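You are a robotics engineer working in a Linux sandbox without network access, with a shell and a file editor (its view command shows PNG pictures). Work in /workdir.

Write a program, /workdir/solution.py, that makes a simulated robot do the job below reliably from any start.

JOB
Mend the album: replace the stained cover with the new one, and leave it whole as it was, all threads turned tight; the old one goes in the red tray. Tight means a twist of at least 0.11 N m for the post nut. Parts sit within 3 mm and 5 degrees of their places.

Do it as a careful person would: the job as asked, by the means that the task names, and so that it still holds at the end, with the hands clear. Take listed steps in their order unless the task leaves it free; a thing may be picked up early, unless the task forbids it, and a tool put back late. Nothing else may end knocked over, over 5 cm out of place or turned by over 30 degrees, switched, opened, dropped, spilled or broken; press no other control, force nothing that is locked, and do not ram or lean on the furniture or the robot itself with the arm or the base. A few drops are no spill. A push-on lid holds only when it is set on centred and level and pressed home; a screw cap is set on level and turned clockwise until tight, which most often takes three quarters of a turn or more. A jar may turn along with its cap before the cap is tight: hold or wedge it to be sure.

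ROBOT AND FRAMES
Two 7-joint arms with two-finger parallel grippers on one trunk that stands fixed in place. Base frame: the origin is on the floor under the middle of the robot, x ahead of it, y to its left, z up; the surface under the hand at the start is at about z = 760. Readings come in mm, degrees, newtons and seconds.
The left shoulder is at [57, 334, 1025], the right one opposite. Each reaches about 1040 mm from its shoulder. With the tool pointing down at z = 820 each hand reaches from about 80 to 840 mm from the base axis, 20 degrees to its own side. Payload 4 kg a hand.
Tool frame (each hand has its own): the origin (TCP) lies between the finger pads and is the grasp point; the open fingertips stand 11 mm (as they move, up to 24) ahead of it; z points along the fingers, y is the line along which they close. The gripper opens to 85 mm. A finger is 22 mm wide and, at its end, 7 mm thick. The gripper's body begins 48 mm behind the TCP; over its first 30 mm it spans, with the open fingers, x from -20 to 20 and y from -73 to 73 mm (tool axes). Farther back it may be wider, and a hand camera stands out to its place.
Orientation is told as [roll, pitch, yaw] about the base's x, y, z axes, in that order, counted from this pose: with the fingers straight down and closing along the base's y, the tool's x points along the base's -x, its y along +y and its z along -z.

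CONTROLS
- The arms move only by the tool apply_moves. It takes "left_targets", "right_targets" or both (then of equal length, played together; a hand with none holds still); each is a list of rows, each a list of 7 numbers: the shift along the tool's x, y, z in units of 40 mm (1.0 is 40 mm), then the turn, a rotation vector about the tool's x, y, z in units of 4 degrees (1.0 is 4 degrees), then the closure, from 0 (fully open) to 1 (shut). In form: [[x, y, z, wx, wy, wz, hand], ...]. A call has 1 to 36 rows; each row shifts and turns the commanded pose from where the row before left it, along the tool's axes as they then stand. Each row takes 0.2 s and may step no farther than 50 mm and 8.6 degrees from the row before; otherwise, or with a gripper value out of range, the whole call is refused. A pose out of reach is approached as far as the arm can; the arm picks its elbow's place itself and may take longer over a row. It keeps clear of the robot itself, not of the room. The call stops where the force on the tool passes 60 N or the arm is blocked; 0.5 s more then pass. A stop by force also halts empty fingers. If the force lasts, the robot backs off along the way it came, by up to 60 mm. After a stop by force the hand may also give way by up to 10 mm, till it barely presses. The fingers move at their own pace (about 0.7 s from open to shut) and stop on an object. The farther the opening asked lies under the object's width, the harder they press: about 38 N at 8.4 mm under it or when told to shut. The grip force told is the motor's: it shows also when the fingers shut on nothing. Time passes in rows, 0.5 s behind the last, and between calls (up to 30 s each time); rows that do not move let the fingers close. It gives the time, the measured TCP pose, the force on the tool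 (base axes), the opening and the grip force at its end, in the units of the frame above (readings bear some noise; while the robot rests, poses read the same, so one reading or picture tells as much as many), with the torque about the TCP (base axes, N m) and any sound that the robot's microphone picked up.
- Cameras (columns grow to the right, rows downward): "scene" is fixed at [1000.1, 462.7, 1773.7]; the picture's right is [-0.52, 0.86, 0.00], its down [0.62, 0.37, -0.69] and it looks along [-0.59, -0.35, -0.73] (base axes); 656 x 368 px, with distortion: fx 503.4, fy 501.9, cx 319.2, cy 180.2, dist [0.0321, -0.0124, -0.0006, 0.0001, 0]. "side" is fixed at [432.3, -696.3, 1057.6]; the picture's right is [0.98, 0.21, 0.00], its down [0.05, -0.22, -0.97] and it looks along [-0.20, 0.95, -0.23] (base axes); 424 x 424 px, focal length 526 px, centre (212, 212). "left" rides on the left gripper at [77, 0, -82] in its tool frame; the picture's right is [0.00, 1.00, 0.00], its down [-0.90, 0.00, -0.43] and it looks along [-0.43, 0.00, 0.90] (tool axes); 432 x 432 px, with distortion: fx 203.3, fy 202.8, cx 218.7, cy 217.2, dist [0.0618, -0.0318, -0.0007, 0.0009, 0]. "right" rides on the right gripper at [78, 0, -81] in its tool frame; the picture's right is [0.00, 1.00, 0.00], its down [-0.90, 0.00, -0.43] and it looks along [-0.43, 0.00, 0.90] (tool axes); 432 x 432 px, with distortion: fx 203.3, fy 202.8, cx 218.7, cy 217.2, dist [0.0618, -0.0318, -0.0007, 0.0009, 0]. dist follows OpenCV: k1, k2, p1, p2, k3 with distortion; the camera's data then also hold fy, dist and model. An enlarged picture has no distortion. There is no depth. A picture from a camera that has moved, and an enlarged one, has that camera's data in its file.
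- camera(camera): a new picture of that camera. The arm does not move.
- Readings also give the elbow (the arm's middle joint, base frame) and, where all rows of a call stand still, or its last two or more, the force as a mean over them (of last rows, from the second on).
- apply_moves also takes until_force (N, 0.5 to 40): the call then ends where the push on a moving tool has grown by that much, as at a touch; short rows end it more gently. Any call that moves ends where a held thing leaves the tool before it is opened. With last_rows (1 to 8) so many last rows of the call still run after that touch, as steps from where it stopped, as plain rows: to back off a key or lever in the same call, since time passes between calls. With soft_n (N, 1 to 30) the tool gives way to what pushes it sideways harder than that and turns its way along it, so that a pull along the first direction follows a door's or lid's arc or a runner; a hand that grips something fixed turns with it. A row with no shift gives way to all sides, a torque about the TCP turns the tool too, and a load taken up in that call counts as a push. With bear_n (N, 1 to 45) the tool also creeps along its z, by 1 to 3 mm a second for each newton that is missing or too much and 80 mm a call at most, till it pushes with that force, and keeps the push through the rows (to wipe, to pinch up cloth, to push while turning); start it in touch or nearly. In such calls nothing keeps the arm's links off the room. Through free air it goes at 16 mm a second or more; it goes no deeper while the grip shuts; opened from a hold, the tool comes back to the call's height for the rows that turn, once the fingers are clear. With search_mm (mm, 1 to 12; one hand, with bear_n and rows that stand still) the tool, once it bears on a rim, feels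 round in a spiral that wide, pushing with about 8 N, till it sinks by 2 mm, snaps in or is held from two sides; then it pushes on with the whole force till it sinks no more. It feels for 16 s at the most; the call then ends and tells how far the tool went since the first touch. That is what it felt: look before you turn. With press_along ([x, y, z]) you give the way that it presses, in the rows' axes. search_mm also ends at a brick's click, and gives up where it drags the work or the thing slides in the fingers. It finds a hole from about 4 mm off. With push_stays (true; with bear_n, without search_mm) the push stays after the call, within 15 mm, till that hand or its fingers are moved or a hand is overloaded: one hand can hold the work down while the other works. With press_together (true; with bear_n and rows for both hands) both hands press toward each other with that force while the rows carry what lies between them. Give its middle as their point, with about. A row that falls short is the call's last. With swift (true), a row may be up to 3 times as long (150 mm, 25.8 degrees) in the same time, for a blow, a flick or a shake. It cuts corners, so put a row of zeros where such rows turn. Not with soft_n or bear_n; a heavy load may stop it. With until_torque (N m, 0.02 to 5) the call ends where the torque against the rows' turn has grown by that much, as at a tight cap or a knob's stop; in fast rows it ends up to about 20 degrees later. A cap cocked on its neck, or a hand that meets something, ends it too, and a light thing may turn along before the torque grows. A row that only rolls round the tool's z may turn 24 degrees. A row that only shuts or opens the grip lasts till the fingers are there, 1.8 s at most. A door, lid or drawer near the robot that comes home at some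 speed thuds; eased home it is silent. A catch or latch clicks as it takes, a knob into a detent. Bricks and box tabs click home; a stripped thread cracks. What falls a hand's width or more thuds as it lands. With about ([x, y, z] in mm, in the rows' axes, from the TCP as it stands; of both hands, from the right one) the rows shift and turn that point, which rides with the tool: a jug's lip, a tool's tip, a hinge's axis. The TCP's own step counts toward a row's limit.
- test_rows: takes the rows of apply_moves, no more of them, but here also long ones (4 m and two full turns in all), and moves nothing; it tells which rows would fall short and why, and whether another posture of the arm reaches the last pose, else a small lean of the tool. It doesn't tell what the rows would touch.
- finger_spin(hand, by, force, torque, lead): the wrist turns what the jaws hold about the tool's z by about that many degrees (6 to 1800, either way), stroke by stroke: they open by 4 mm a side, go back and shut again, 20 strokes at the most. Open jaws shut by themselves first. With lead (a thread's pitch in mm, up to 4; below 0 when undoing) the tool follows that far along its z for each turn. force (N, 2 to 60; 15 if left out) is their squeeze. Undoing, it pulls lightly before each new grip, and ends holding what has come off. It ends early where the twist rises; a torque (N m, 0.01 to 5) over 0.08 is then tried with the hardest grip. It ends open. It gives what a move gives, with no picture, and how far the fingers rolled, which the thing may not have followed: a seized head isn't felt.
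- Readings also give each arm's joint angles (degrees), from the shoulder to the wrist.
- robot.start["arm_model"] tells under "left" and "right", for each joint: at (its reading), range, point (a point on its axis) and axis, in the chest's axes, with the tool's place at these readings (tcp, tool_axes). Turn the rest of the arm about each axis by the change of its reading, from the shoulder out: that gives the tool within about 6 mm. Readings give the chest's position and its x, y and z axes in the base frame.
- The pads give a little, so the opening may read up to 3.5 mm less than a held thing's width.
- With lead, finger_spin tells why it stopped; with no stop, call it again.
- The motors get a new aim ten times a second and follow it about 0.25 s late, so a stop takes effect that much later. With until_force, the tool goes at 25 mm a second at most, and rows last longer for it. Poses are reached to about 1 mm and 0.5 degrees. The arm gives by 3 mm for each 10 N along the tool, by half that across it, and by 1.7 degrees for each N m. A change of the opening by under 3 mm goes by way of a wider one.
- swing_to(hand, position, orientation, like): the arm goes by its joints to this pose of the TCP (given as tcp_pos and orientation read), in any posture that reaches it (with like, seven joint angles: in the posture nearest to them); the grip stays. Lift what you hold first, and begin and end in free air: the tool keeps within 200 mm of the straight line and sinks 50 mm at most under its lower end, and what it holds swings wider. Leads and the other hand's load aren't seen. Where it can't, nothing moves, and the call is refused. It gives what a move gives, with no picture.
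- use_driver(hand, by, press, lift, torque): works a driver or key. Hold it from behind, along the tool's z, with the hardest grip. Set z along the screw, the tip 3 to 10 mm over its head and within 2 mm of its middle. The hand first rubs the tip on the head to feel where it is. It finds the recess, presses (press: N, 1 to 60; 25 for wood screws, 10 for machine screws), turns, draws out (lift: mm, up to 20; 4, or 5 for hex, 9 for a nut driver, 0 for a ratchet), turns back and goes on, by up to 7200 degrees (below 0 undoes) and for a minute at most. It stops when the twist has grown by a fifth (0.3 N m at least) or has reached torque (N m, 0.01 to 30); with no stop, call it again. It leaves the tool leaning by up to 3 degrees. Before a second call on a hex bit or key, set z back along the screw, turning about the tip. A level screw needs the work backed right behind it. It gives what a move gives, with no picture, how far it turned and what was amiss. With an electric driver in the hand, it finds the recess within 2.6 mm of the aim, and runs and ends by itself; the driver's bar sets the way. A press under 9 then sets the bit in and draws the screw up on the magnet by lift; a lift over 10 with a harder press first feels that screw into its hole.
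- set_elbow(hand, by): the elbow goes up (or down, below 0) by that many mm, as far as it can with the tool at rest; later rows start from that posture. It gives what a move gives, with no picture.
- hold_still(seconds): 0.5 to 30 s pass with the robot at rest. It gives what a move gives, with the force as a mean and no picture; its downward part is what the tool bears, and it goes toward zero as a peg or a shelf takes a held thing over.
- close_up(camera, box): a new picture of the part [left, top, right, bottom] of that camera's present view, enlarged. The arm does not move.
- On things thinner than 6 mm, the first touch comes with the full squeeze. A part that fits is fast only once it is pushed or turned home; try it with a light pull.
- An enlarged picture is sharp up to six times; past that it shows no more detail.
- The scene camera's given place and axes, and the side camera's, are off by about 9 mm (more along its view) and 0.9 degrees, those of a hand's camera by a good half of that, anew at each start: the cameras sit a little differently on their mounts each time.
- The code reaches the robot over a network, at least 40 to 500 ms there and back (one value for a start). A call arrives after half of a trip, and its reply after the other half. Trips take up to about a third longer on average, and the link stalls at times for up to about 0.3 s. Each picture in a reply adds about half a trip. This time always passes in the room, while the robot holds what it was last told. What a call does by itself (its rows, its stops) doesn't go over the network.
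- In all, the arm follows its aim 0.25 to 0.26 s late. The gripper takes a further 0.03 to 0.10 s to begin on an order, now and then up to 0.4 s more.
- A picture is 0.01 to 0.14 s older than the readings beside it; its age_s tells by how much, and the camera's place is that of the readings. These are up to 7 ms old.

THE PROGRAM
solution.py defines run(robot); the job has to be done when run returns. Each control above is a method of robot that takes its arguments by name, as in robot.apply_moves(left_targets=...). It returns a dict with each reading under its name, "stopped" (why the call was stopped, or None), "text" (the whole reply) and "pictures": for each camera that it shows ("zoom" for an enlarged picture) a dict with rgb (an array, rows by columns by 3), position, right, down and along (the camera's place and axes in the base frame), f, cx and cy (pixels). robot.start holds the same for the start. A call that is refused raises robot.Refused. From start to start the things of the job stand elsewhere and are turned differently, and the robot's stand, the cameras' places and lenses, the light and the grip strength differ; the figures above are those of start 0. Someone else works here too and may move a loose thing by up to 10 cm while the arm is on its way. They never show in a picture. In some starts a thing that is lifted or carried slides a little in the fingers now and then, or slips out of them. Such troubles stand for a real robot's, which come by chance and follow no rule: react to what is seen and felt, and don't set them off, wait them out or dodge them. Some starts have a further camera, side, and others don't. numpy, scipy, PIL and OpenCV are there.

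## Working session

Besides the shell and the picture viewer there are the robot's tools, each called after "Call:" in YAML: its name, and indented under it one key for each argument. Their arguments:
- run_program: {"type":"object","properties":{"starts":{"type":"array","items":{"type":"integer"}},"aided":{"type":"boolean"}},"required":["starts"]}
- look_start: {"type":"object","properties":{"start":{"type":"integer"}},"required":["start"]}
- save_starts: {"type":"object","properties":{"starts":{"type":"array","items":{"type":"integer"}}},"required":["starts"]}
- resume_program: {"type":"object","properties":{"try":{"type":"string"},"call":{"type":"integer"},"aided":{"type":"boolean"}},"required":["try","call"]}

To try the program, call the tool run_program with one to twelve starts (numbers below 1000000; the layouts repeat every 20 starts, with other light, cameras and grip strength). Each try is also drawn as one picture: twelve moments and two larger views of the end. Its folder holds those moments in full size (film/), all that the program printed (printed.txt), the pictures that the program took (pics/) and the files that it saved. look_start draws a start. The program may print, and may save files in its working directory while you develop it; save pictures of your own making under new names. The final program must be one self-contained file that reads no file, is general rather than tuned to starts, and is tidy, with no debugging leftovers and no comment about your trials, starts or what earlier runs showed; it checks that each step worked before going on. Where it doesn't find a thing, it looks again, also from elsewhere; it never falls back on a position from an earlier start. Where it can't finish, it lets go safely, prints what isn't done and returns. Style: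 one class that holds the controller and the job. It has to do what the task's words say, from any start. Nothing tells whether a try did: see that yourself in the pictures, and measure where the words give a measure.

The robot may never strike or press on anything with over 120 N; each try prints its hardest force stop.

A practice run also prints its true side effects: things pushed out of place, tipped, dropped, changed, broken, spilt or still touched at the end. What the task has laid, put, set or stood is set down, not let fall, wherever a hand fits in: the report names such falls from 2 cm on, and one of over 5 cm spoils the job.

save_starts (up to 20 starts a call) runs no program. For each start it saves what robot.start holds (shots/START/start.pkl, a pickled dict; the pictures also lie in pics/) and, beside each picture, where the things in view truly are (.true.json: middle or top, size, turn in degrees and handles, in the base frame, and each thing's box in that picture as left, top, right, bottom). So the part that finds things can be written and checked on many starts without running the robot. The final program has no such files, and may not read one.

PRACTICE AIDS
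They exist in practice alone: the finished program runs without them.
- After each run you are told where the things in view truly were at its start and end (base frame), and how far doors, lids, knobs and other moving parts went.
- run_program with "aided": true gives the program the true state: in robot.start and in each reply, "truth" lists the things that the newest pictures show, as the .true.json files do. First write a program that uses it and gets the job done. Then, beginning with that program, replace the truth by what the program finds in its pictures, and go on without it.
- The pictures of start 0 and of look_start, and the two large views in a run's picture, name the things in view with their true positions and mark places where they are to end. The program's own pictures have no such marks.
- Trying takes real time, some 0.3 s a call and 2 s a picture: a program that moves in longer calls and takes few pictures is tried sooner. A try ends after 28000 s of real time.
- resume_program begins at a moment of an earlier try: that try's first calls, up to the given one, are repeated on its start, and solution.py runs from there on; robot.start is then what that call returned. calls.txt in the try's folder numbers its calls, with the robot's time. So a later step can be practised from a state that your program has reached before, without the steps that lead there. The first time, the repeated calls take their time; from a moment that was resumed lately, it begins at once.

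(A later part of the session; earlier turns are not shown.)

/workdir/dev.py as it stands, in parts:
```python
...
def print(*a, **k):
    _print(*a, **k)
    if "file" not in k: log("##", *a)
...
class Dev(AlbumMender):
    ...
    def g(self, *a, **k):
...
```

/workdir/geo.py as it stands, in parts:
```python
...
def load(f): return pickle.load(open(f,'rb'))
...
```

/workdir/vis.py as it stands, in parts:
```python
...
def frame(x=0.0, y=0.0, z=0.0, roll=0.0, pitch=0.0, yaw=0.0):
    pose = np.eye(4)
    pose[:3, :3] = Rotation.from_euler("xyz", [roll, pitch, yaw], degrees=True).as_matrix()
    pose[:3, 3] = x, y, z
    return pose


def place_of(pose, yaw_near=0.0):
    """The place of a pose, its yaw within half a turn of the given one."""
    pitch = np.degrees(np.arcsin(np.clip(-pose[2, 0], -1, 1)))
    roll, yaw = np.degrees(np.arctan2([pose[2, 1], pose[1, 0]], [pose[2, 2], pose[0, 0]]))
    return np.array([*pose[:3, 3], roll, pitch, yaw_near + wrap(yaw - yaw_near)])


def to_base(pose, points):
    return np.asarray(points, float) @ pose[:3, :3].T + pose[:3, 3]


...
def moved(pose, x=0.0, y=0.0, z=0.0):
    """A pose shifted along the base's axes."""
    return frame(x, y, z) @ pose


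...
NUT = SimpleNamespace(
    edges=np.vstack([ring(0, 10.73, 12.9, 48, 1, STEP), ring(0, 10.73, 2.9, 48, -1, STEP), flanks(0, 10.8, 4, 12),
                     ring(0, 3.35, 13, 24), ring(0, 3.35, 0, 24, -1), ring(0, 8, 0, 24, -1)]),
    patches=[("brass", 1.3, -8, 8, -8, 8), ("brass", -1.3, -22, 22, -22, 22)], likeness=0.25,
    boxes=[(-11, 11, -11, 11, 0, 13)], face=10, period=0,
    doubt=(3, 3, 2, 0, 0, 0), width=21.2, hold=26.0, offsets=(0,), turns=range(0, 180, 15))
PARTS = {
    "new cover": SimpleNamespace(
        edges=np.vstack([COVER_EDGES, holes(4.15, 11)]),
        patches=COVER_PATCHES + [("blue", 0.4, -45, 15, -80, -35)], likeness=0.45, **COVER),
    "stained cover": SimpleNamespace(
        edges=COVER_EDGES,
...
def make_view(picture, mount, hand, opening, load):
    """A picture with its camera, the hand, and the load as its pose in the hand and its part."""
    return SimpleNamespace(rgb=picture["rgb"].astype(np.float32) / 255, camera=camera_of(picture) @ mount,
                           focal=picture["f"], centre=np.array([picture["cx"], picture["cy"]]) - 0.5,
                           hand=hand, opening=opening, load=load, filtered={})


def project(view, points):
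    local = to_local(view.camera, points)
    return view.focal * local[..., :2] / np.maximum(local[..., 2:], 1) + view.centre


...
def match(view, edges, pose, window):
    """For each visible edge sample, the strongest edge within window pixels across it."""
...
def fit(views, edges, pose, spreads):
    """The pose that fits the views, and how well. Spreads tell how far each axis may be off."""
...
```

```bash
cd /workdir && cat job.py | tail -n +421; cat dev.py; cat ed.py; ls; ls runs
```

```text
        self.twist(STROKE_CCW, 6, bear_n=4, about=axis)
        if abs(self.nut_height(name) - THREAD_TOP) > 1:
            return False
        self.load = None
        self.twist(STROKE_CW, 8.2, bear_n=7, until_torque=0.2, about=axis)
        if self.is_threaded():
            self.set_opening(NUT.width + 8)
            self.twist(STROKE_CCW)
            return True
        self.lift(name, self.in_hand)
        return False

    def holds_twist(self):
        """Whether two small further turns both meet the twist of a tight nut."""
        for _ in range(2):
            self.twist(self.aim[YAW] - 4, 2.5, bear_n=9)
            if self.reply["left_torque"][Z] < TIGHT:
                return False
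        return True

    def tighten(self, name):
        """Turn a nut down, stroke by stroke, until it is tight; the push keeps the album from turning."""
        for _ in range(14):
            self.centre_on(name)
            rate = 24.0 if self.nut_height(name) > STRIP_TOP + 1.8 else 8.2
            self.grip(name)
            if self.twist(STROKE_CW, rate, bear_n=9, until_torque=0.22) and self.holds_twist():
                self.release(name)
                return
            self.set_opening(NUT.width + 8)
            self.twist(STROKE_CCW)
        raise RuntimeError(f"the {name} does not get tight")

    # ----- the steps of the job -----

    def park_right_hand(self):
        start = frame(*self.reply["right_tcp_pos"], *self.reply["right_orientation"])
        way = FLIP @ to_local(start, [400, -420, self.table + 320])
        count = int(np.linalg.norm(way) / 40) + 1
        self.read(self.robot.apply_moves(right_targets=[[*(way / count / 40).tolist(), 0, 0, 0, 0]] * count))
        if self.reply["stopped"]:
            raise RuntimeError(self.reply["stopped"])

    def touch_table(self):
        spot = self.free_spot("near nut")
        self.set_opening(0)
        self.travel(moved(spot, z=140))
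        if not self.feel_down(140 - TIP + 50, 62):
            raise RuntimeError("the table is not felt")
        self.play(self.pause(5), bear_n=3)
        self.table = self.hand[Z, 3] - TIP
        self.release("stained cover")

    def calibrate(self):
        """Learn how the camera sits from four views of the old cover; tell whether they agree."""
        part, pose, views = PARTS[self.top], self.poses[self.top], []
        self.set_opening(85)
        for turn, height, aside in ((0, 160, 50), (0, 120, -50), (100, 190, 0), (190, 130, 0)):
            self.stand_over(to_base(pose, middle_of(part)), heading(pose) + turn, height, aside)
            views.append(self.look(to_base(pose, corners_of(part) * [1.2, 1.2, 1])))
        seen = [fit([view], part.edges, pose, (8, 8, 10, 1, 1, 3))[0] for view in views]
        mount = self.mount
        for _ in range(3):
            matches = [match(view, part.edges, shown, 2.5) for view, shown in zip(views, seen)]
            pose, error = solve(views, matches, pose, (20, 20, 0, 0, 0, 10), (8, 8, 8, 1, 1, 1))
            mount, seen = mount @ error, [pose] * len(views)
            for view in views:
                view.camera = view.camera @ error
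        if min(agreement(view, part.edges, pose) for view in views) < 0.7 or likeness(views[0], part, pose) < part.likeness:
            return False
        self.mount = mount
        self.move_album(pose)
        return True

    def get_ready(self):
        """Find the album and the table's height, and learn how the camera sits."""
        self.park_right_hand()
        for guess in self.sightings(self.top):
            self.poses.clear()
            self.move_album(guess)
            self.touch_table()
            self.move_album(guess)
            if self.calibrate():
                return
        raise RuntimeError("the album is nowhere to be seen")

    def find_supplies(self):
        self.find("tray")
        self.find("new cover")
        self.homes["new cover"] = self.poses["new cover"]
        self.poses["cover rest"] = moved(self.poses["new cover"], z=-12)

    def take_off(self, name):
        """Take a nut or the strip off the posts and lay it on the table."""
        self.homes[name] = self.free_spot(name)
        self.find_album()
        self.find(name)
        if PARTS[name] is NUT and self.on_album(name):
            self.unscrew(name)
        else:
            self.pick(name)
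        self.set_down()
        self.find(name)
        if self.poses[name][Z, 3] > self.table + 2.5 or lean(self.poses[name]) > 3:
            raise RuntimeError(f"the {name} does not lie on the table")

    def in_tray(self, name):
        x, y, z = abs(to_local(self.poses["tray"], to_base(self.poses[name], corners_of(PARTS[name])))).max(0)
        return x < 94 and y < 74 and z < TRAY_FLOOR + 14

    def discard(self, name):
        """See to it that the old cover lies in the tray."""
        self.find("tray")
        self.homes[name] = self.poses["tray"] @ IN_TRAY
        if self.top == name:
            self.find_album()
        else:
            self.find(name)
        if not self.in_tray(name):
            self.pick(name)
            self.find("tray")
            self.homes[name] = self.poses["tray"] @ IN_TRAY
            self.sight_load()
            self.set_down()
            self.find(name)
        if not self.in_tray(name):
            raise RuntimeError(f"the {name} does not lie in the tray")

    def put_on(self, name):
        """Lay the new cover or the strip over the posts."""
        self.find(name)
        self.pick(name)
        foot = SEATS[name][Z, 3]
        for _ in range(3):
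            self.find_album()
            self.move_album(self.sight_posts(self.poses["album"], [-POST_X, POST_X], foot))
            self.lower_on_posts(self.poses["album"] @ SEATS[name])
            self.play(self.pause(5), bear_n=3)
            if self.poses[name][Z, 3] < self.table + foot + 3:
                break
            self.lift(name, self.in_hand)
        else:
            raise RuntimeError(f"the {name} does not go over the posts")
        self.release(name)
        self.find(name)
        under = frame(*self.poses[name][:2, 3], self.table, yaw=heading(self.poses[name]))
        posts = self.sight_posts(under, [-POST_X, POST_X], foot + PARTS[name].boxes[-1][-1])
        self.top = "new cover"
        self.move_album(posts)

    def screw_on(self, name):
        """Put a nut on its post and turn it tight."""
        self.find_album()
        self.find(name)
        if self.on_album(name):
            self.poses[name] = facing(self.poses[name], STROKE_CCW)
            self.approach(name, frame(z=NUT.hold))
        else:
            self.pick(name)
            if not any(self.start_nut(name) for _ in range(3)):
                raise RuntimeError(f"the {name} does not take the thread")
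        self.tighten(name)
        self.find(name)
        if self.nut_height(name) > STRIP_TOP + 1.5:
            self.unscrew(name)
            raise RuntimeError(f"the {name} jammed before it was down")

    def check_album(self):
        self.find_album()
        for name in ("near nut", "far nut"):
            self.find(name)
            if not self.on_album(name):
                raise RuntimeError(f"the {name} is not on its post")

    def attempt(self, step):
        for _ in range(TRIES):
            try:
                step()
                return True
            except (RuntimeError, self.robot.Refused) as trouble:
                print(f"Trouble: {trouble}.")
                self.let_go()
        return False

    def mend(self):
        steps = [("find the album", self.get_ready),
                 ("find the tray and the new cover", self.find_supplies),
                 ("take off the near nut", lambda: self.take_off("near nut")),
                 ("take off the far nut", lambda: self.take_off("far nut")),
                 ("take off the strip", lambda: self.take_off("strip")),
                 ("put the stained cover in the tray", lambda: self.discard("stained cover")),
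                 ("put on the new cover", lambda: self.put_on("new cover")),
                 ("put on the strip", lambda: self.put_on("strip")),
                 ("tighten the near nut", lambda: self.screw_on("near nut")),
                 ("tighten the far nut", lambda: self.screw_on("far nut")),
                 ("check the tray", lambda: self.discard("stained cover")),
                 ("check the album", self.check_album)]
        try:
            while steps and self.attempt(steps[0][1]):
                steps.pop(0)
        finally:
            self.let_go()
            self.travel(frame(*OUTLOOKS[0], self.table + 300))
            print("Not done: " + "; ".join(title for title, _ in steps) + "." if steps else "The album is mended.")


def run(robot):
    AlbumMender(robot).mend()


# ---- development wrapper (not part of the final program) ----
import pickle, time, sys
np.set_printoptions(precision=1, suppress=True, linewidth=200)
_fit = fit
LOG = open("log.txt", "w")
def log(*a): print(*a, file=LOG, flush=True)
_print = print
def print(*a, **k):
    _print(*a, **k)
    if "file" not in k: log("##", *a)
NM = {"strip": "spine strip", "near nut": "post nut", "far nut": "post nut", "tray": "red tray"}
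def fit(views, edges, pose, spreads):
    p, q = _fit(views, edges, pose, spreads); name = next((n for n, t in PARTS.items() if getattr(t, "edges", None) is edges), "posts")
    e = ""
    c = [t for t in views[-1].truth if t["name"] == NM.get(name, name) and "centre" in t]
    if c:
        mid = to_base(p, middle_of(PARTS[name])); t = min(c, key=lambda t: np.linalg.norm(np.array(t["centre"]) - mid))
        e = f"err {mid - t['centre']} yaw {wrap(heading(p) - t.get('yaw', 0) - 90):.1f} tilt {t.get('tilt')}"
    log(f"      fit v{[v.n for v in views]} {name} q={q:.2f} {place_of(p)} moved {place_of(np.linalg.inv(pose) @ p)} {e}")
    return p, q
class Dev(AlbumMender):
    n = 0; depth = 0; calls = 0
    def look(self, points=None):
        v = super().look(points); Dev.n += 1; v.n = Dev.n; v.truth = self.robot.last.get("truth", [])
        pic = self.robot.last["pictures"]["zoom"]; d = place_of(np.linalg.inv(self.hand) @ v.hand)
        if abs(d).max() > .25: log("      hand/picture differ", d.round(2).tolist())
        pickle.dump(dict(pic=pic, hand=v.hand, mount=self.mount, opening=v.opening, load=(self.in_hand, self.load), truth=v.truth, poses=dict(self.poses), table=self.table), open(f"v{v.n:03d}.pkl", "wb"))
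        return v
    def play(self, rows, **o):
        try: return super().play(rows, **o)
        finally:
            r = self.reply; Dev.calls += 1
            if o or r["stopped"] or "reach" in r["text"] or "left_mean force" in r and len(rows) == 8:
                log(f"      play t={r['t']} {len(rows)} {({k: v for k, v in o.items() if k != 'about'})} {self.aim} F{r.get('left_mean force', r['left_contact_force'])} T{r['left_torque'][2]} op {r['left_opening']} {(r['stopped'] or '')[-50:]} {'REACH' if 'reach' in r['text'] else ''}")
    def settle(self, target, tol):
        c = Dev.calls; super().settle(target, tol)
        log(f"      settle {tol} n={Dev.calls - c} {np.round(place_of(target, self.aim[YAW]) - self.aim, 2).tolist()}")
def traced(name):
    f = getattr(Dev, name)
    def g(self, *a, **k):
        log("  " * Dev.depth + f"{name} {[x for x in a if isinstance(x, str)]} t={self.reply['t']}"); Dev.depth += 1
        try:
            r = f(self, *a, **k)
            if r is not None and name != "best_grasp": log("  " * Dev.depth + f"{name} -> {place_of(r) if isinstance(r, np.ndarray) else r}")
            if name == "best_grasp": log("  " * Dev.depth + f"clearance {r[0]:.1f} {place_of(r[1] @ r[2])}")
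            if name == "calibrate": log("table", self.table, "mount", place_of(self.mount))
            return r
        finally: Dev.depth -= 1
    setattr(Dev, name, g)
for _n in "get_ready touch_table calibrate find_supplies take_off discard put_on screw_on check_album unscrew start_nut tighten is_threaded pick set_down let_go free_spot examine best_grasp sight_load sight_posts lower_on_posts".split(): traced(_n)
class Tap:
    def __init__(s, r): s.r = r; s.start = r.start; s.Refused = r.Refused
    def apply_moves(s, **k): return s.r.apply_moves(**k)
    def close_up(s, **k): s.last = s.r.close_up(**k); return s.last
def run(robot):
    t = time.time(); m = Dev(Tap(robot)); m.mend(); print("robot time", m.reply["t"], "real", round(time.time() - t), "views", Dev.n, "calls", Dev.calls)
def edit(f,*pairs):
    s=open(f).read()
    for a,b in zip(pairs[::2],pairs[1::2]):
        assert s.count(a)==1,(a,s.count(a)); s=s.replace(a,b)
    open(f,'w').write(s)
base.py
col.py
dev.py
dims.py
ed.py
exp.py
fit0.py
geo.py
job.py
m007.pkl
m_left.png
m_right.png
m_scene0.png
m_scene1.png
mech.py
mont.py
mounts.pkl
off.py
pics
runs
shots
solution.py
start0
summ.py
t.png
t1.py
t10.py
t11.py
t2.py
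t3.py
t4.py
t5.py
t6.py
t7.py
t8.py
t9.py
tile.py
vis.py
vis_old.py
002_start0
003_start0
004_start0
005_start0
005_start1
005_start2
006_start0
007_start0
008_start21
008_start22
008_start23
008_start24
008_start25
008_start26
008_start27
008_start28
009_start0
010_start1
011_start1
011_start2
012_start3
013_start2
013_start3
013_start4
013_start5
014_start2
014_start4
014_start5
014_start6
015_start0
016_start7
016_start8
016_start9
017_start7
```

```bash
cd /workdir && grep -n "nut q" runs/017_start7/log.txt | cut -c1-190 | sed 's/  */ /g' | awk '{print}' | head -70; cat off.py; cat tile.py
```

```text
42: fit v[15] near nut q=0.88 [384.9 163.9 798.8 0. -0. -11.5] moved [-0.1 0.2 -0.2 0. -0. 0. ] err [-0.1 -0.1 0.3] yaw 0.5 tilt 0
46: fit v[16] near nut q=0.88 [385.3 164. 798.7 0. -0. -20. ] moved [ 0.3 0.3 -0.1 0. -0. 0. ] err [0.3 0. 0.2] yaw -8.0 tilt 0
50: fit v[17] near nut q=0.89 [385.4 164.1 798.5 0. -0. -20. ] moved [ 0.1 0.1 -0.1 0. -0. 0. ] err [0.4 0.1 0. ] yaw -8.0 tilt 0
53: fit v[18] near nut q=0.97 [384.3 164.4 799.6 0. -0. -20. ] moved [-1.2 -0.2 1. 0. -0. 0. ] err [0.3 0.4 0.1] yaw 61.0 tilt 0
56: fit v[19] near nut q=0.89 [382.9 163.6 800.3 0. -0. -20. ] moved [-1. -1.2 0.8 0. -0. 0. ] err [-0.1 -0.4 -0.2] yaw 127.0 tilt 0
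59: fit v[20] near nut q=0.91 [382.5 163.1 801. 0. -0. -20. ] moved [-0.2 -0.6 0.7 0. -0. 0. ] err [-0.5 0.1 -0.5] yaw -161.0 tilt 0
62: fit v[21] near nut q=0.97 [382.5 162.7 801.9 0. -0. -20. ] moved [ 0.1 -0.4 0.9 0. -0. 0. ] err [-0.5 -0.3 -0.6] yaw -90.0 tilt 0
65: fit v[22] near nut q=0.99 [382.9 162. 803.1 0. -0. -20. ] moved [ 0.6 -0.5 1.2 0. -0. 0. ] err [-0.1 0. 0.6] yaw -18.0 tilt 0
70: fit v[23] near nut q=0.93 [383.7 162.1 803.4 0. -0. -20. ] moved [ 0.7 0.3 0.3 0. -0. 0. ] err [-0.3 0.1 -0.1] yaw 54.0 tilt 0
76: fit v[24] near nut q=0.94 [384.5 163.3 804.5 0. -0. -20. ] moved [ 0.3 1.4 1.1 0. -0. 0. ] err [-0.5 0.3 -0. ] yaw 127.0 tilt 0
85: fit v[25] near nut q=0.99 [489.7 204.2 759.8 0. -0. 90. ] moved [-0.4 0.2 -0. 0. -0. 0. ] err [-0.3 -0.8 0.3] yaw 127.0 tilt 0
91: fit v[28] near nut q=0.86 [466.5 149.7 798.8 0. -0. -8.2] moved [-0.2 -0.1 -0.2 0. -0. 0. ] err [-0.5 -0.3 0.3] yaw -0.2 tilt 0
95: fit v[29] near nut q=0.90 [468.1 149.4 796.5 0. -0. -20. ] moved [ 1.6 0.2 -2.3 0. -0. 0. ] err [ 1.1 -0.6 -2. ] yaw -12.0 tilt 0
99: fit v[30] near nut q=0.92 [466.5 150.3 799.1 0. -0. -20. ] moved [-1.8 0.3 2.6 0. -0. 0. ] err [-0.5 0.3 0.6] yaw -12.0 tilt 0
103: fit v[31] near nut q=0.91 [466.9 149.5 799.1 0. -0. -20. ] moved [ 0.7 -0.6 -0. 0. -0. 0. ] err [-0.1 0.5 -0.4] yaw 56.0 tilt 0
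107: fit v[32] near nut q=0.91 [466.8 149.1 800.4 0. -0. -20. ] moved [-0. -0.5 1.3 0. -0. 0. ] err [-0.2 0.1 -0.1] yaw 127.0 tilt 0
110: fit v[33] near nut q=0.93 [465.9 149.5 801.7 0. -0. -20. ] moved [-0.9 0.1 1.3 0. -0. 0. ] err [-0.1 0.5 0.2] yaw -162.0 tilt 0
112: fit v[34] near nut q=0.96 [464.8 147.8 801.6 0. -0. -20. ] moved [-0.4 -2.1 -0.1 0. -0. 0. ] err [-0.2 0.8 -0.9] yaw -90.0 tilt 0
115: fit v[35] near nut q=0.92 [464.6 148.4 802.7 0. -0. -20. ] moved [-0.4 0.6 1.1 0. -0. 0. ] err [-0.4 0.4 0.2] yaw -18.0 tilt 0
118: fit v[36] near nut q=0.92 [464.2 148. 803.7 0. -0. -20. ] moved [-0.3 -0.6 1. 0. -0. 0. ] err [ 0.2 -0. 0.2] yaw 54.0 tilt 0
124: fit v[37] near nut q=0.91 [464.8 148. 804.3 0. -0. -20. ] moved [ 0.5 0.2 0.6 0. -0. 0. ] err [-0.2 -0. -0.2] yaw 126.0 tilt 0
132: fit v[38] near nut q=0.96 [542.3 192.3 759.6 -0.1 0.2 14.9] moved [-0. -0.2 -0.3 0. 0. 0. ] err [-0.7 -0.7 0.1] yaw 126.9 tilt 0
230: fit v[65] near nut q=0.97 [490. 204.5 759.2 0. -0. 90. ] moved [ 0.3 -0.3 -0.6 0. -0. 0. ] err [-0. -0.5 -0.3] yaw 127.0 tilt 0
236: fit v[66] near nut q=0.97 [489.8 204. 759.9 0. -0. 90. ] moved [-0.5 0.2 0.7 0. -0. 0. ] err [-0.2 -1. 0.4] yaw 127.0 tilt 0
248: fit v[69] near nut q=0.85 [ 382.8 157.2 819.1 0. 0.2 -151.8] moved [-0.1 0.5 1.1 -0. 0. 0. ] err [0.8 0.1 0.6] yaw 126.2 tilt 0
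258: fit v[70] near nut q=0.95 [383.2 157.3 804.1 -0. 0.3 -92.3] moved [ 0.1 1.6 -1.1 0. 0. 0. ] err [ 0.2 0.2 -0.4] yaw 53.7 tilt 0
261: fit v[71] near nut q=0.95 [383.4 157.4 803.1 -0. 0.3 -92.3] moved [-0.1 0.2 -0.9 0. 0. 0. ] err [ 0.4 0.3 -0.4] yaw -18.3 tilt 0
265: fit v[72] near nut q=0.95 [383.5 157.2 802.4 -0. 0.3 -92.3] moved [ 0.1 0.1 -0.7 0. 0. 0. ] err [-0.5 0.2 -0.1] yaw -90.3 tilt 0
269: fit v[73] near nut q=0.96 [383.6 157.2 801.5 -0. 0.3 -92.3] moved [ 0.1 0.1 -0.9 0. 0. 0. ] err [ 0.6 0.1 -0. ] yaw -163.3 tilt 0
273: fit v[74] near nut q=0.97 [384.1 157.3 801. -0. 0.3 -92.3] moved [-0.2 0.5 -0.5 0. 0. 0. ] err [0.1 0.3 0.5] yaw 124.7 tilt 0
277: fit v[75] near nut q=0.92 [383.8 157.5 800.2 -0. 0.3 -92.3] moved [-0.2 -0.3 -0.8 0. 0. 0. ] err [-0.2 -0.5 -0.3] yaw 52.7 tilt 0
281: fit v[76] near nut q=0.97 [383.9 157.6 799.3 -0. 0.3 -92.3] moved [-0.1 0.1 -0.9 0. 0. 0. ] err [-0.1 -0.5 -0.2] yaw -19.3 tilt 0
287: fit v[77] near nut q=0.86 [384.2 157.8 796.7 -0. 0.3 -92.3] moved [-0.2 0.3 -2.6 0. 0. 0. ] err [ 0.2 0.7 -1.8] yaw 153.7 tilt 0
304: fit v[81] near nut q=0.99 [542.3 192.2 759.2 -0.1 0.2 14.9] moved [ 0.1 -0.1 -0.4 0. 0. 0. ] err [-0.6 -0.8 -0.3] yaw 126.9 tilt 0
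310: fit v[82] near nut q=0.72 [542.3 192.6 760. -0. 0.2 29.9] moved [ 0.1 0.3 0.8 -0. -0. 0. ] err [-0.7 -0.4 0.5] yaw 141.9 tilt 0
323: fit v[85] near nut q=0.92 [ 439.7 220. 818.9 0. 0.1 -152.2] moved [0.6 0.3 0.5 0. 0. 0. ] err [-0.3 0. 0.4] yaw 141.8 tilt 1
334: fit v[86] near nut q=0.95 [440.8 219.9 803.9 0. -0.1 -92.1] moved [ 0.7 0.4 -0.4 0. 0. 0. ] err [-0.2 -0.1 -0.6] yaw 89.9 tilt 0
338: fit v[87] near nut q=0.98 [441. 219.8 803. 0. -0.1 -92.1] moved [ 0.1 0.2 -0.8 0. 0. 0. ] err [-0. -0.1 -0.5] yaw 18.9 tilt 0
342: fit v[88] near nut q=0.96 [441.2 219.7 802.4 0. -0.1 -92.1] moved [ 0.1 0.3 -0.6 0. 0. 0. ] err [ 0.2 -0.3 -0.1] yaw -53.1 tilt 0
346: fit v[89] near nut q=0.97 [441.6 219.8 801.4 0. -0.1 -92.1] moved [-0.1 0.4 -1. 0. 0. 0. ] err [ 0.6 -0.1 -0.1] yaw -126.1 tilt 0
350: fit v[90] near nut q=0.97 [441.5 220. 801.1 0. -0.1 -92.1] moved [-0.2 -0.2 -0.3 0. 0. 0. ] err [0.5 0. 0.6] yaw 161.9 tilt 0
354: fit v[91] near nut q=0.96 [441.9 219.8 799.8 0. -0.1 -92.1] moved [ 0.1 0.4 -1.3 0. 0. 0. ] err [-0.1 -0.1 -0.7] yaw 89.9 tilt 0
358: fit v[92] near nut q=0.97 [441.3 219.6 799.5 0. -0.1 -92.1] moved [ 0.3 -0.6 -0.3 0. 0. 0. ] err [ 0.3 -0.4 -0. ] yaw 17.9 tilt 0
364: fit v[93] near nut q=0.93 [441.7 219.2 798.5 0. -0.1 -92.1] moved [ 0.4 0.4 -1. 0. 0. 0. ] err [-0.3 0.2 -0. ] yaw -170.1 tilt 0
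385: fit v[99] near nut q=0.79 [437.1 136.1 793.1 -0. 0.3 0.7] moved [ 0.6 -2.3 -3.7 -0. 0. 0. ] err [ 1.1 0.1 -5.4] yaw -151.3 tilt 0
391: fit v[101] near nut q=0.90 [436.2 135.3 798.7 -0. 0.3 0.7] moved [-0.9 -0.7 5.6 -0. 0. 0. ] err [ 0.2 -0.7 0.2] yaw -151.3 tilt 0
393: fit v[102] near nut q=0.89 [441.8 219. 798.6 0. -0.1 -54.8] moved [-1.2 -2.3 0.1 0. -0. 0. ] err [-0.2 0. 0.1] yaw -132.8 tilt 0
from vis import *
import pickle,glob,time,os
np.set_printoptions(precision=2,suppress=True,linewidth=220)
def V(f,mount=np.eye(4),load=None):
    d=pickle.load(open(f,'rb')); H=np.eye(4); H[:3,:3]=d['tcp'][1]@FLIP; H[:3,3]=d['tcp'][0]
    v=make_view(d['pic'],mount,H,d['opening'],load); v.truth=d.get('truth',[]); return v
NM={'strip':'spine strip','near nut':'post nut','far nut':'post nut','tray':'red tray'}
def true(v,name,p=None):
    p=v.hand[:2,3] if p is None else p
    t=min([t for t in v.truth if t['name']==NM.get(name,name) and 'centre' in t],key=lambda t:np.linalg.norm(np.array(t['centre'][:2])-p))
    return frame(*t['centre'][:2],t['foot_top_z'][0],yaw=t['yaw']+90)@frame(y=43 if 'cover' in name or name=='album' else 0)
def diff(a,b): return place_of(np.linalg.inv(b)@a)
def draw(v,items,sc=1):
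    im=cv2.resize((v.rgb*255).astype('u1'),None,fx=sc,fy=sc,interpolation=cv2.INTER_CUBIC)
    for e,p in items:
        pts,n,px,w=match(v,e,p,3.); s=v.focal/np.linalg.norm(p[:3,3]-v.camera[:3,3])
        for u,q,ww in zip(project(v,to_base(p,pts)),px,w):
            cv2.circle(im,tuple(int(x) for x in ((u+.5)*sc-.5)*8),10,(0,255,0) if ww>.15 and np.linalg.norm(u-q)<max(1,.3*s) else (255,0,255),-1,cv2.LINE_AA,3)
    return im[:,:,::-1]
def calib(vs,name,guess):
    E=PARTS[name].edges; ms=[match(v,E,fit([v],E,guess,(8,8,10,1,1,3))[0],2.) for v in vs]; M=np.eye(4); pose=guess
    for k in range(3):
        pose,err=solve(vs,ms,pose,(20,20,0,0,0,10),(8,8,8,1,1,1)); M=M@err
        for v in vs: v.camera=v.camera@err
        ms=[match(v,E,pose,2.5) for v in vs]
    return pose,M,[round(agreement(v,E,pose),2) for v in vs]
RUNS=['runs/013_start3']+sorted(glob.glob('runs/014*'))
if __name__=='__main__':
    MM={}
    for r in RUNS:
        vs=[V(r+f'/v_cal{k}.pkl') for k in range(4)]; T=true(vs[0],'stained cover'); t=time.time()
        p,MM[r],q=calib(vs,'stained cover',T@frame(5,-5,0,0,0,3)); print(r,diff(p,T),place_of(MM[r]),q,'%.1f'%(time.time()-t))
    pickle.dump(MM,open('mounts.pkl','wb'))
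import sys,cv2,numpy as np,os
out=sys.argv[1]; cols=int(sys.argv[2]); sz=int(sys.argv[3]); fs=sys.argv[4:]
ims=[]
for f in fs:
    im=cv2.imread(f); h,w=im.shape[:2]; k=sz/max(h,w)
    im=cv2.resize(im,(int(w*k),int(h*k)),interpolation=cv2.INTER_CUBIC if k>1 else cv2.INTER_AREA)
    c=np.zeros((sz,sz,3),np.uint8); c[:im.shape[0],:im.shape[1]]=im
    cv2.putText(c,os.path.basename(f)[:-4],(5,16),0,.5,(0,255,255),1); ims.append(c)
while len(ims)%cols: ims.append(np.zeros_like(ims[0]))
cv2.imwrite(out,np.vstack([np.hstack(ims[i:i+cols]) for i in range(0,len(ims),cols)]))
```

```bash
cd /workdir && cat > off2.py <<'EOF'
from vis import *
import pickle,glob,time,os
np.set_printoptions(precision=2,suppress=True,linewidth=220)
NM={'strip':'spine strip','near nut':'post nut','far nut':'post nut','tray':'red tray'}
def V(run,n):
    d=pickle.load(open(f'runs/{run}/v{n:03d}.pkl','rb')); ih,nm=d['load']
    v=make_view(d['pic'],d['mount'],d['hand'],d['opening'],(ih,PARTS[nm]) if nm else None); v.truth=d['truth']; v.poses=d['poses']; v.table=d['table']; v.n=n; return v
def true(v,name,p=None):
    p=v.hand[:2,3] if p is None else p
    t=min([t for t in v.truth if t['name']==NM.get(name,name) and 'centre' in t],key=lambda t:np.linalg.norm(np.array(t['centre'][:2])-p))
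    return frame(*t['centre'][:2],t['foot_top_z'][0],yaw=t['yaw']+90)@frame(y=43 if 'cover' in name or name=='album' else 0)
def diff(a,b): return place_of(np.linalg.inv(b)@a)
def draw(v,items,sc=1):
    im=cv2.resize((v.rgb*255).astype('u1'),None,fx=sc,fy=sc,interpolation=cv2.INTER_CUBIC)
    for e,p in items:
        pts,n,px,w=match(v,e,p,3.); s=v.focal/np.linalg.norm(p[:3,3]-v.camera[:3,3])
        for u,q,ww in zip(project(v,to_base(p,pts)),px,w):
            cv2.circle(im,tuple(int(x) for x in ((u+.5)*sc-.5)*8),10,(0,255,0) if ww>.15 and np.linalg.norm(u-q)<max(1,.3*s) else (255,0,255),-1,cv2.LINE_AA,3)
    return im[:,:,::-1]
def mosaic(ims,cols,sz,out='t.png'):
    ims=[cv2.resize(np.ascontiguousarray(i),(sz,sz),interpolation=cv2.INTER_AREA) for i in ims]
    while len(ims)%cols: ims.append(np.zeros_like(ims[0]))
    cv2.imwrite(out,np.vstack([np.hstack(ims[i:i+cols]) for i in range(0,len(ims),cols)]))
EOF
cat > t1.py <<'EOF'
from off2 import *
ims=[]
for n,nm in ((29,'far nut'),(77,'near nut'),(99,'near nut')):
    v=V('017_start7',n); g=v.poses[nm]; T=true(v,nm,g[:2,3]); T=moved(T,z=0)
    p,q=fit([v],NUT.edges,g,NUT.doubt); p2,q2=fit([v],NUT.edges,moved(g,z=799-g[2,3]),(3,3,0,0,0,0))
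    print(n,v.rgb.shape,place_of(p),q,place_of(p2),q2,place_of(T))
    ims+=[draw(v,[(NUT.edges,p)],2),draw(v,[(NUT.edges,p2)],2)]
mosaic(ims[0::2]+ims[1::2],3,480)
EOF
python t1.py
```

```text
29 (432, 432, 3) [468.09 149.41 796.52   0.    -0.   -20.  ] 0.8962264150943396 [466.77 150.25 799.     0.    -0.   -20.  ] 0.8867924528301887 [467. 150. 799.   0.  -0.  -8.]
77 (432, 432, 3) [384.24 157.76 796.74  -0.04   0.27 -92.26] 0.8611111111111112 [384.1  156.94 799.    -0.04   0.27 -92.26] 0.8472222222222222 [384. 157. 799.   0.  -0. 114.]
99 (432, 432, 3) [437.06 136.1  793.06  -0.04   0.27   0.68] 0.7916666666666666 [436.19 135.29 799.    -0.04   0.27   0.68] 0.8611111111111112 [436. 136. 799.   0.  -0. 152.]
```

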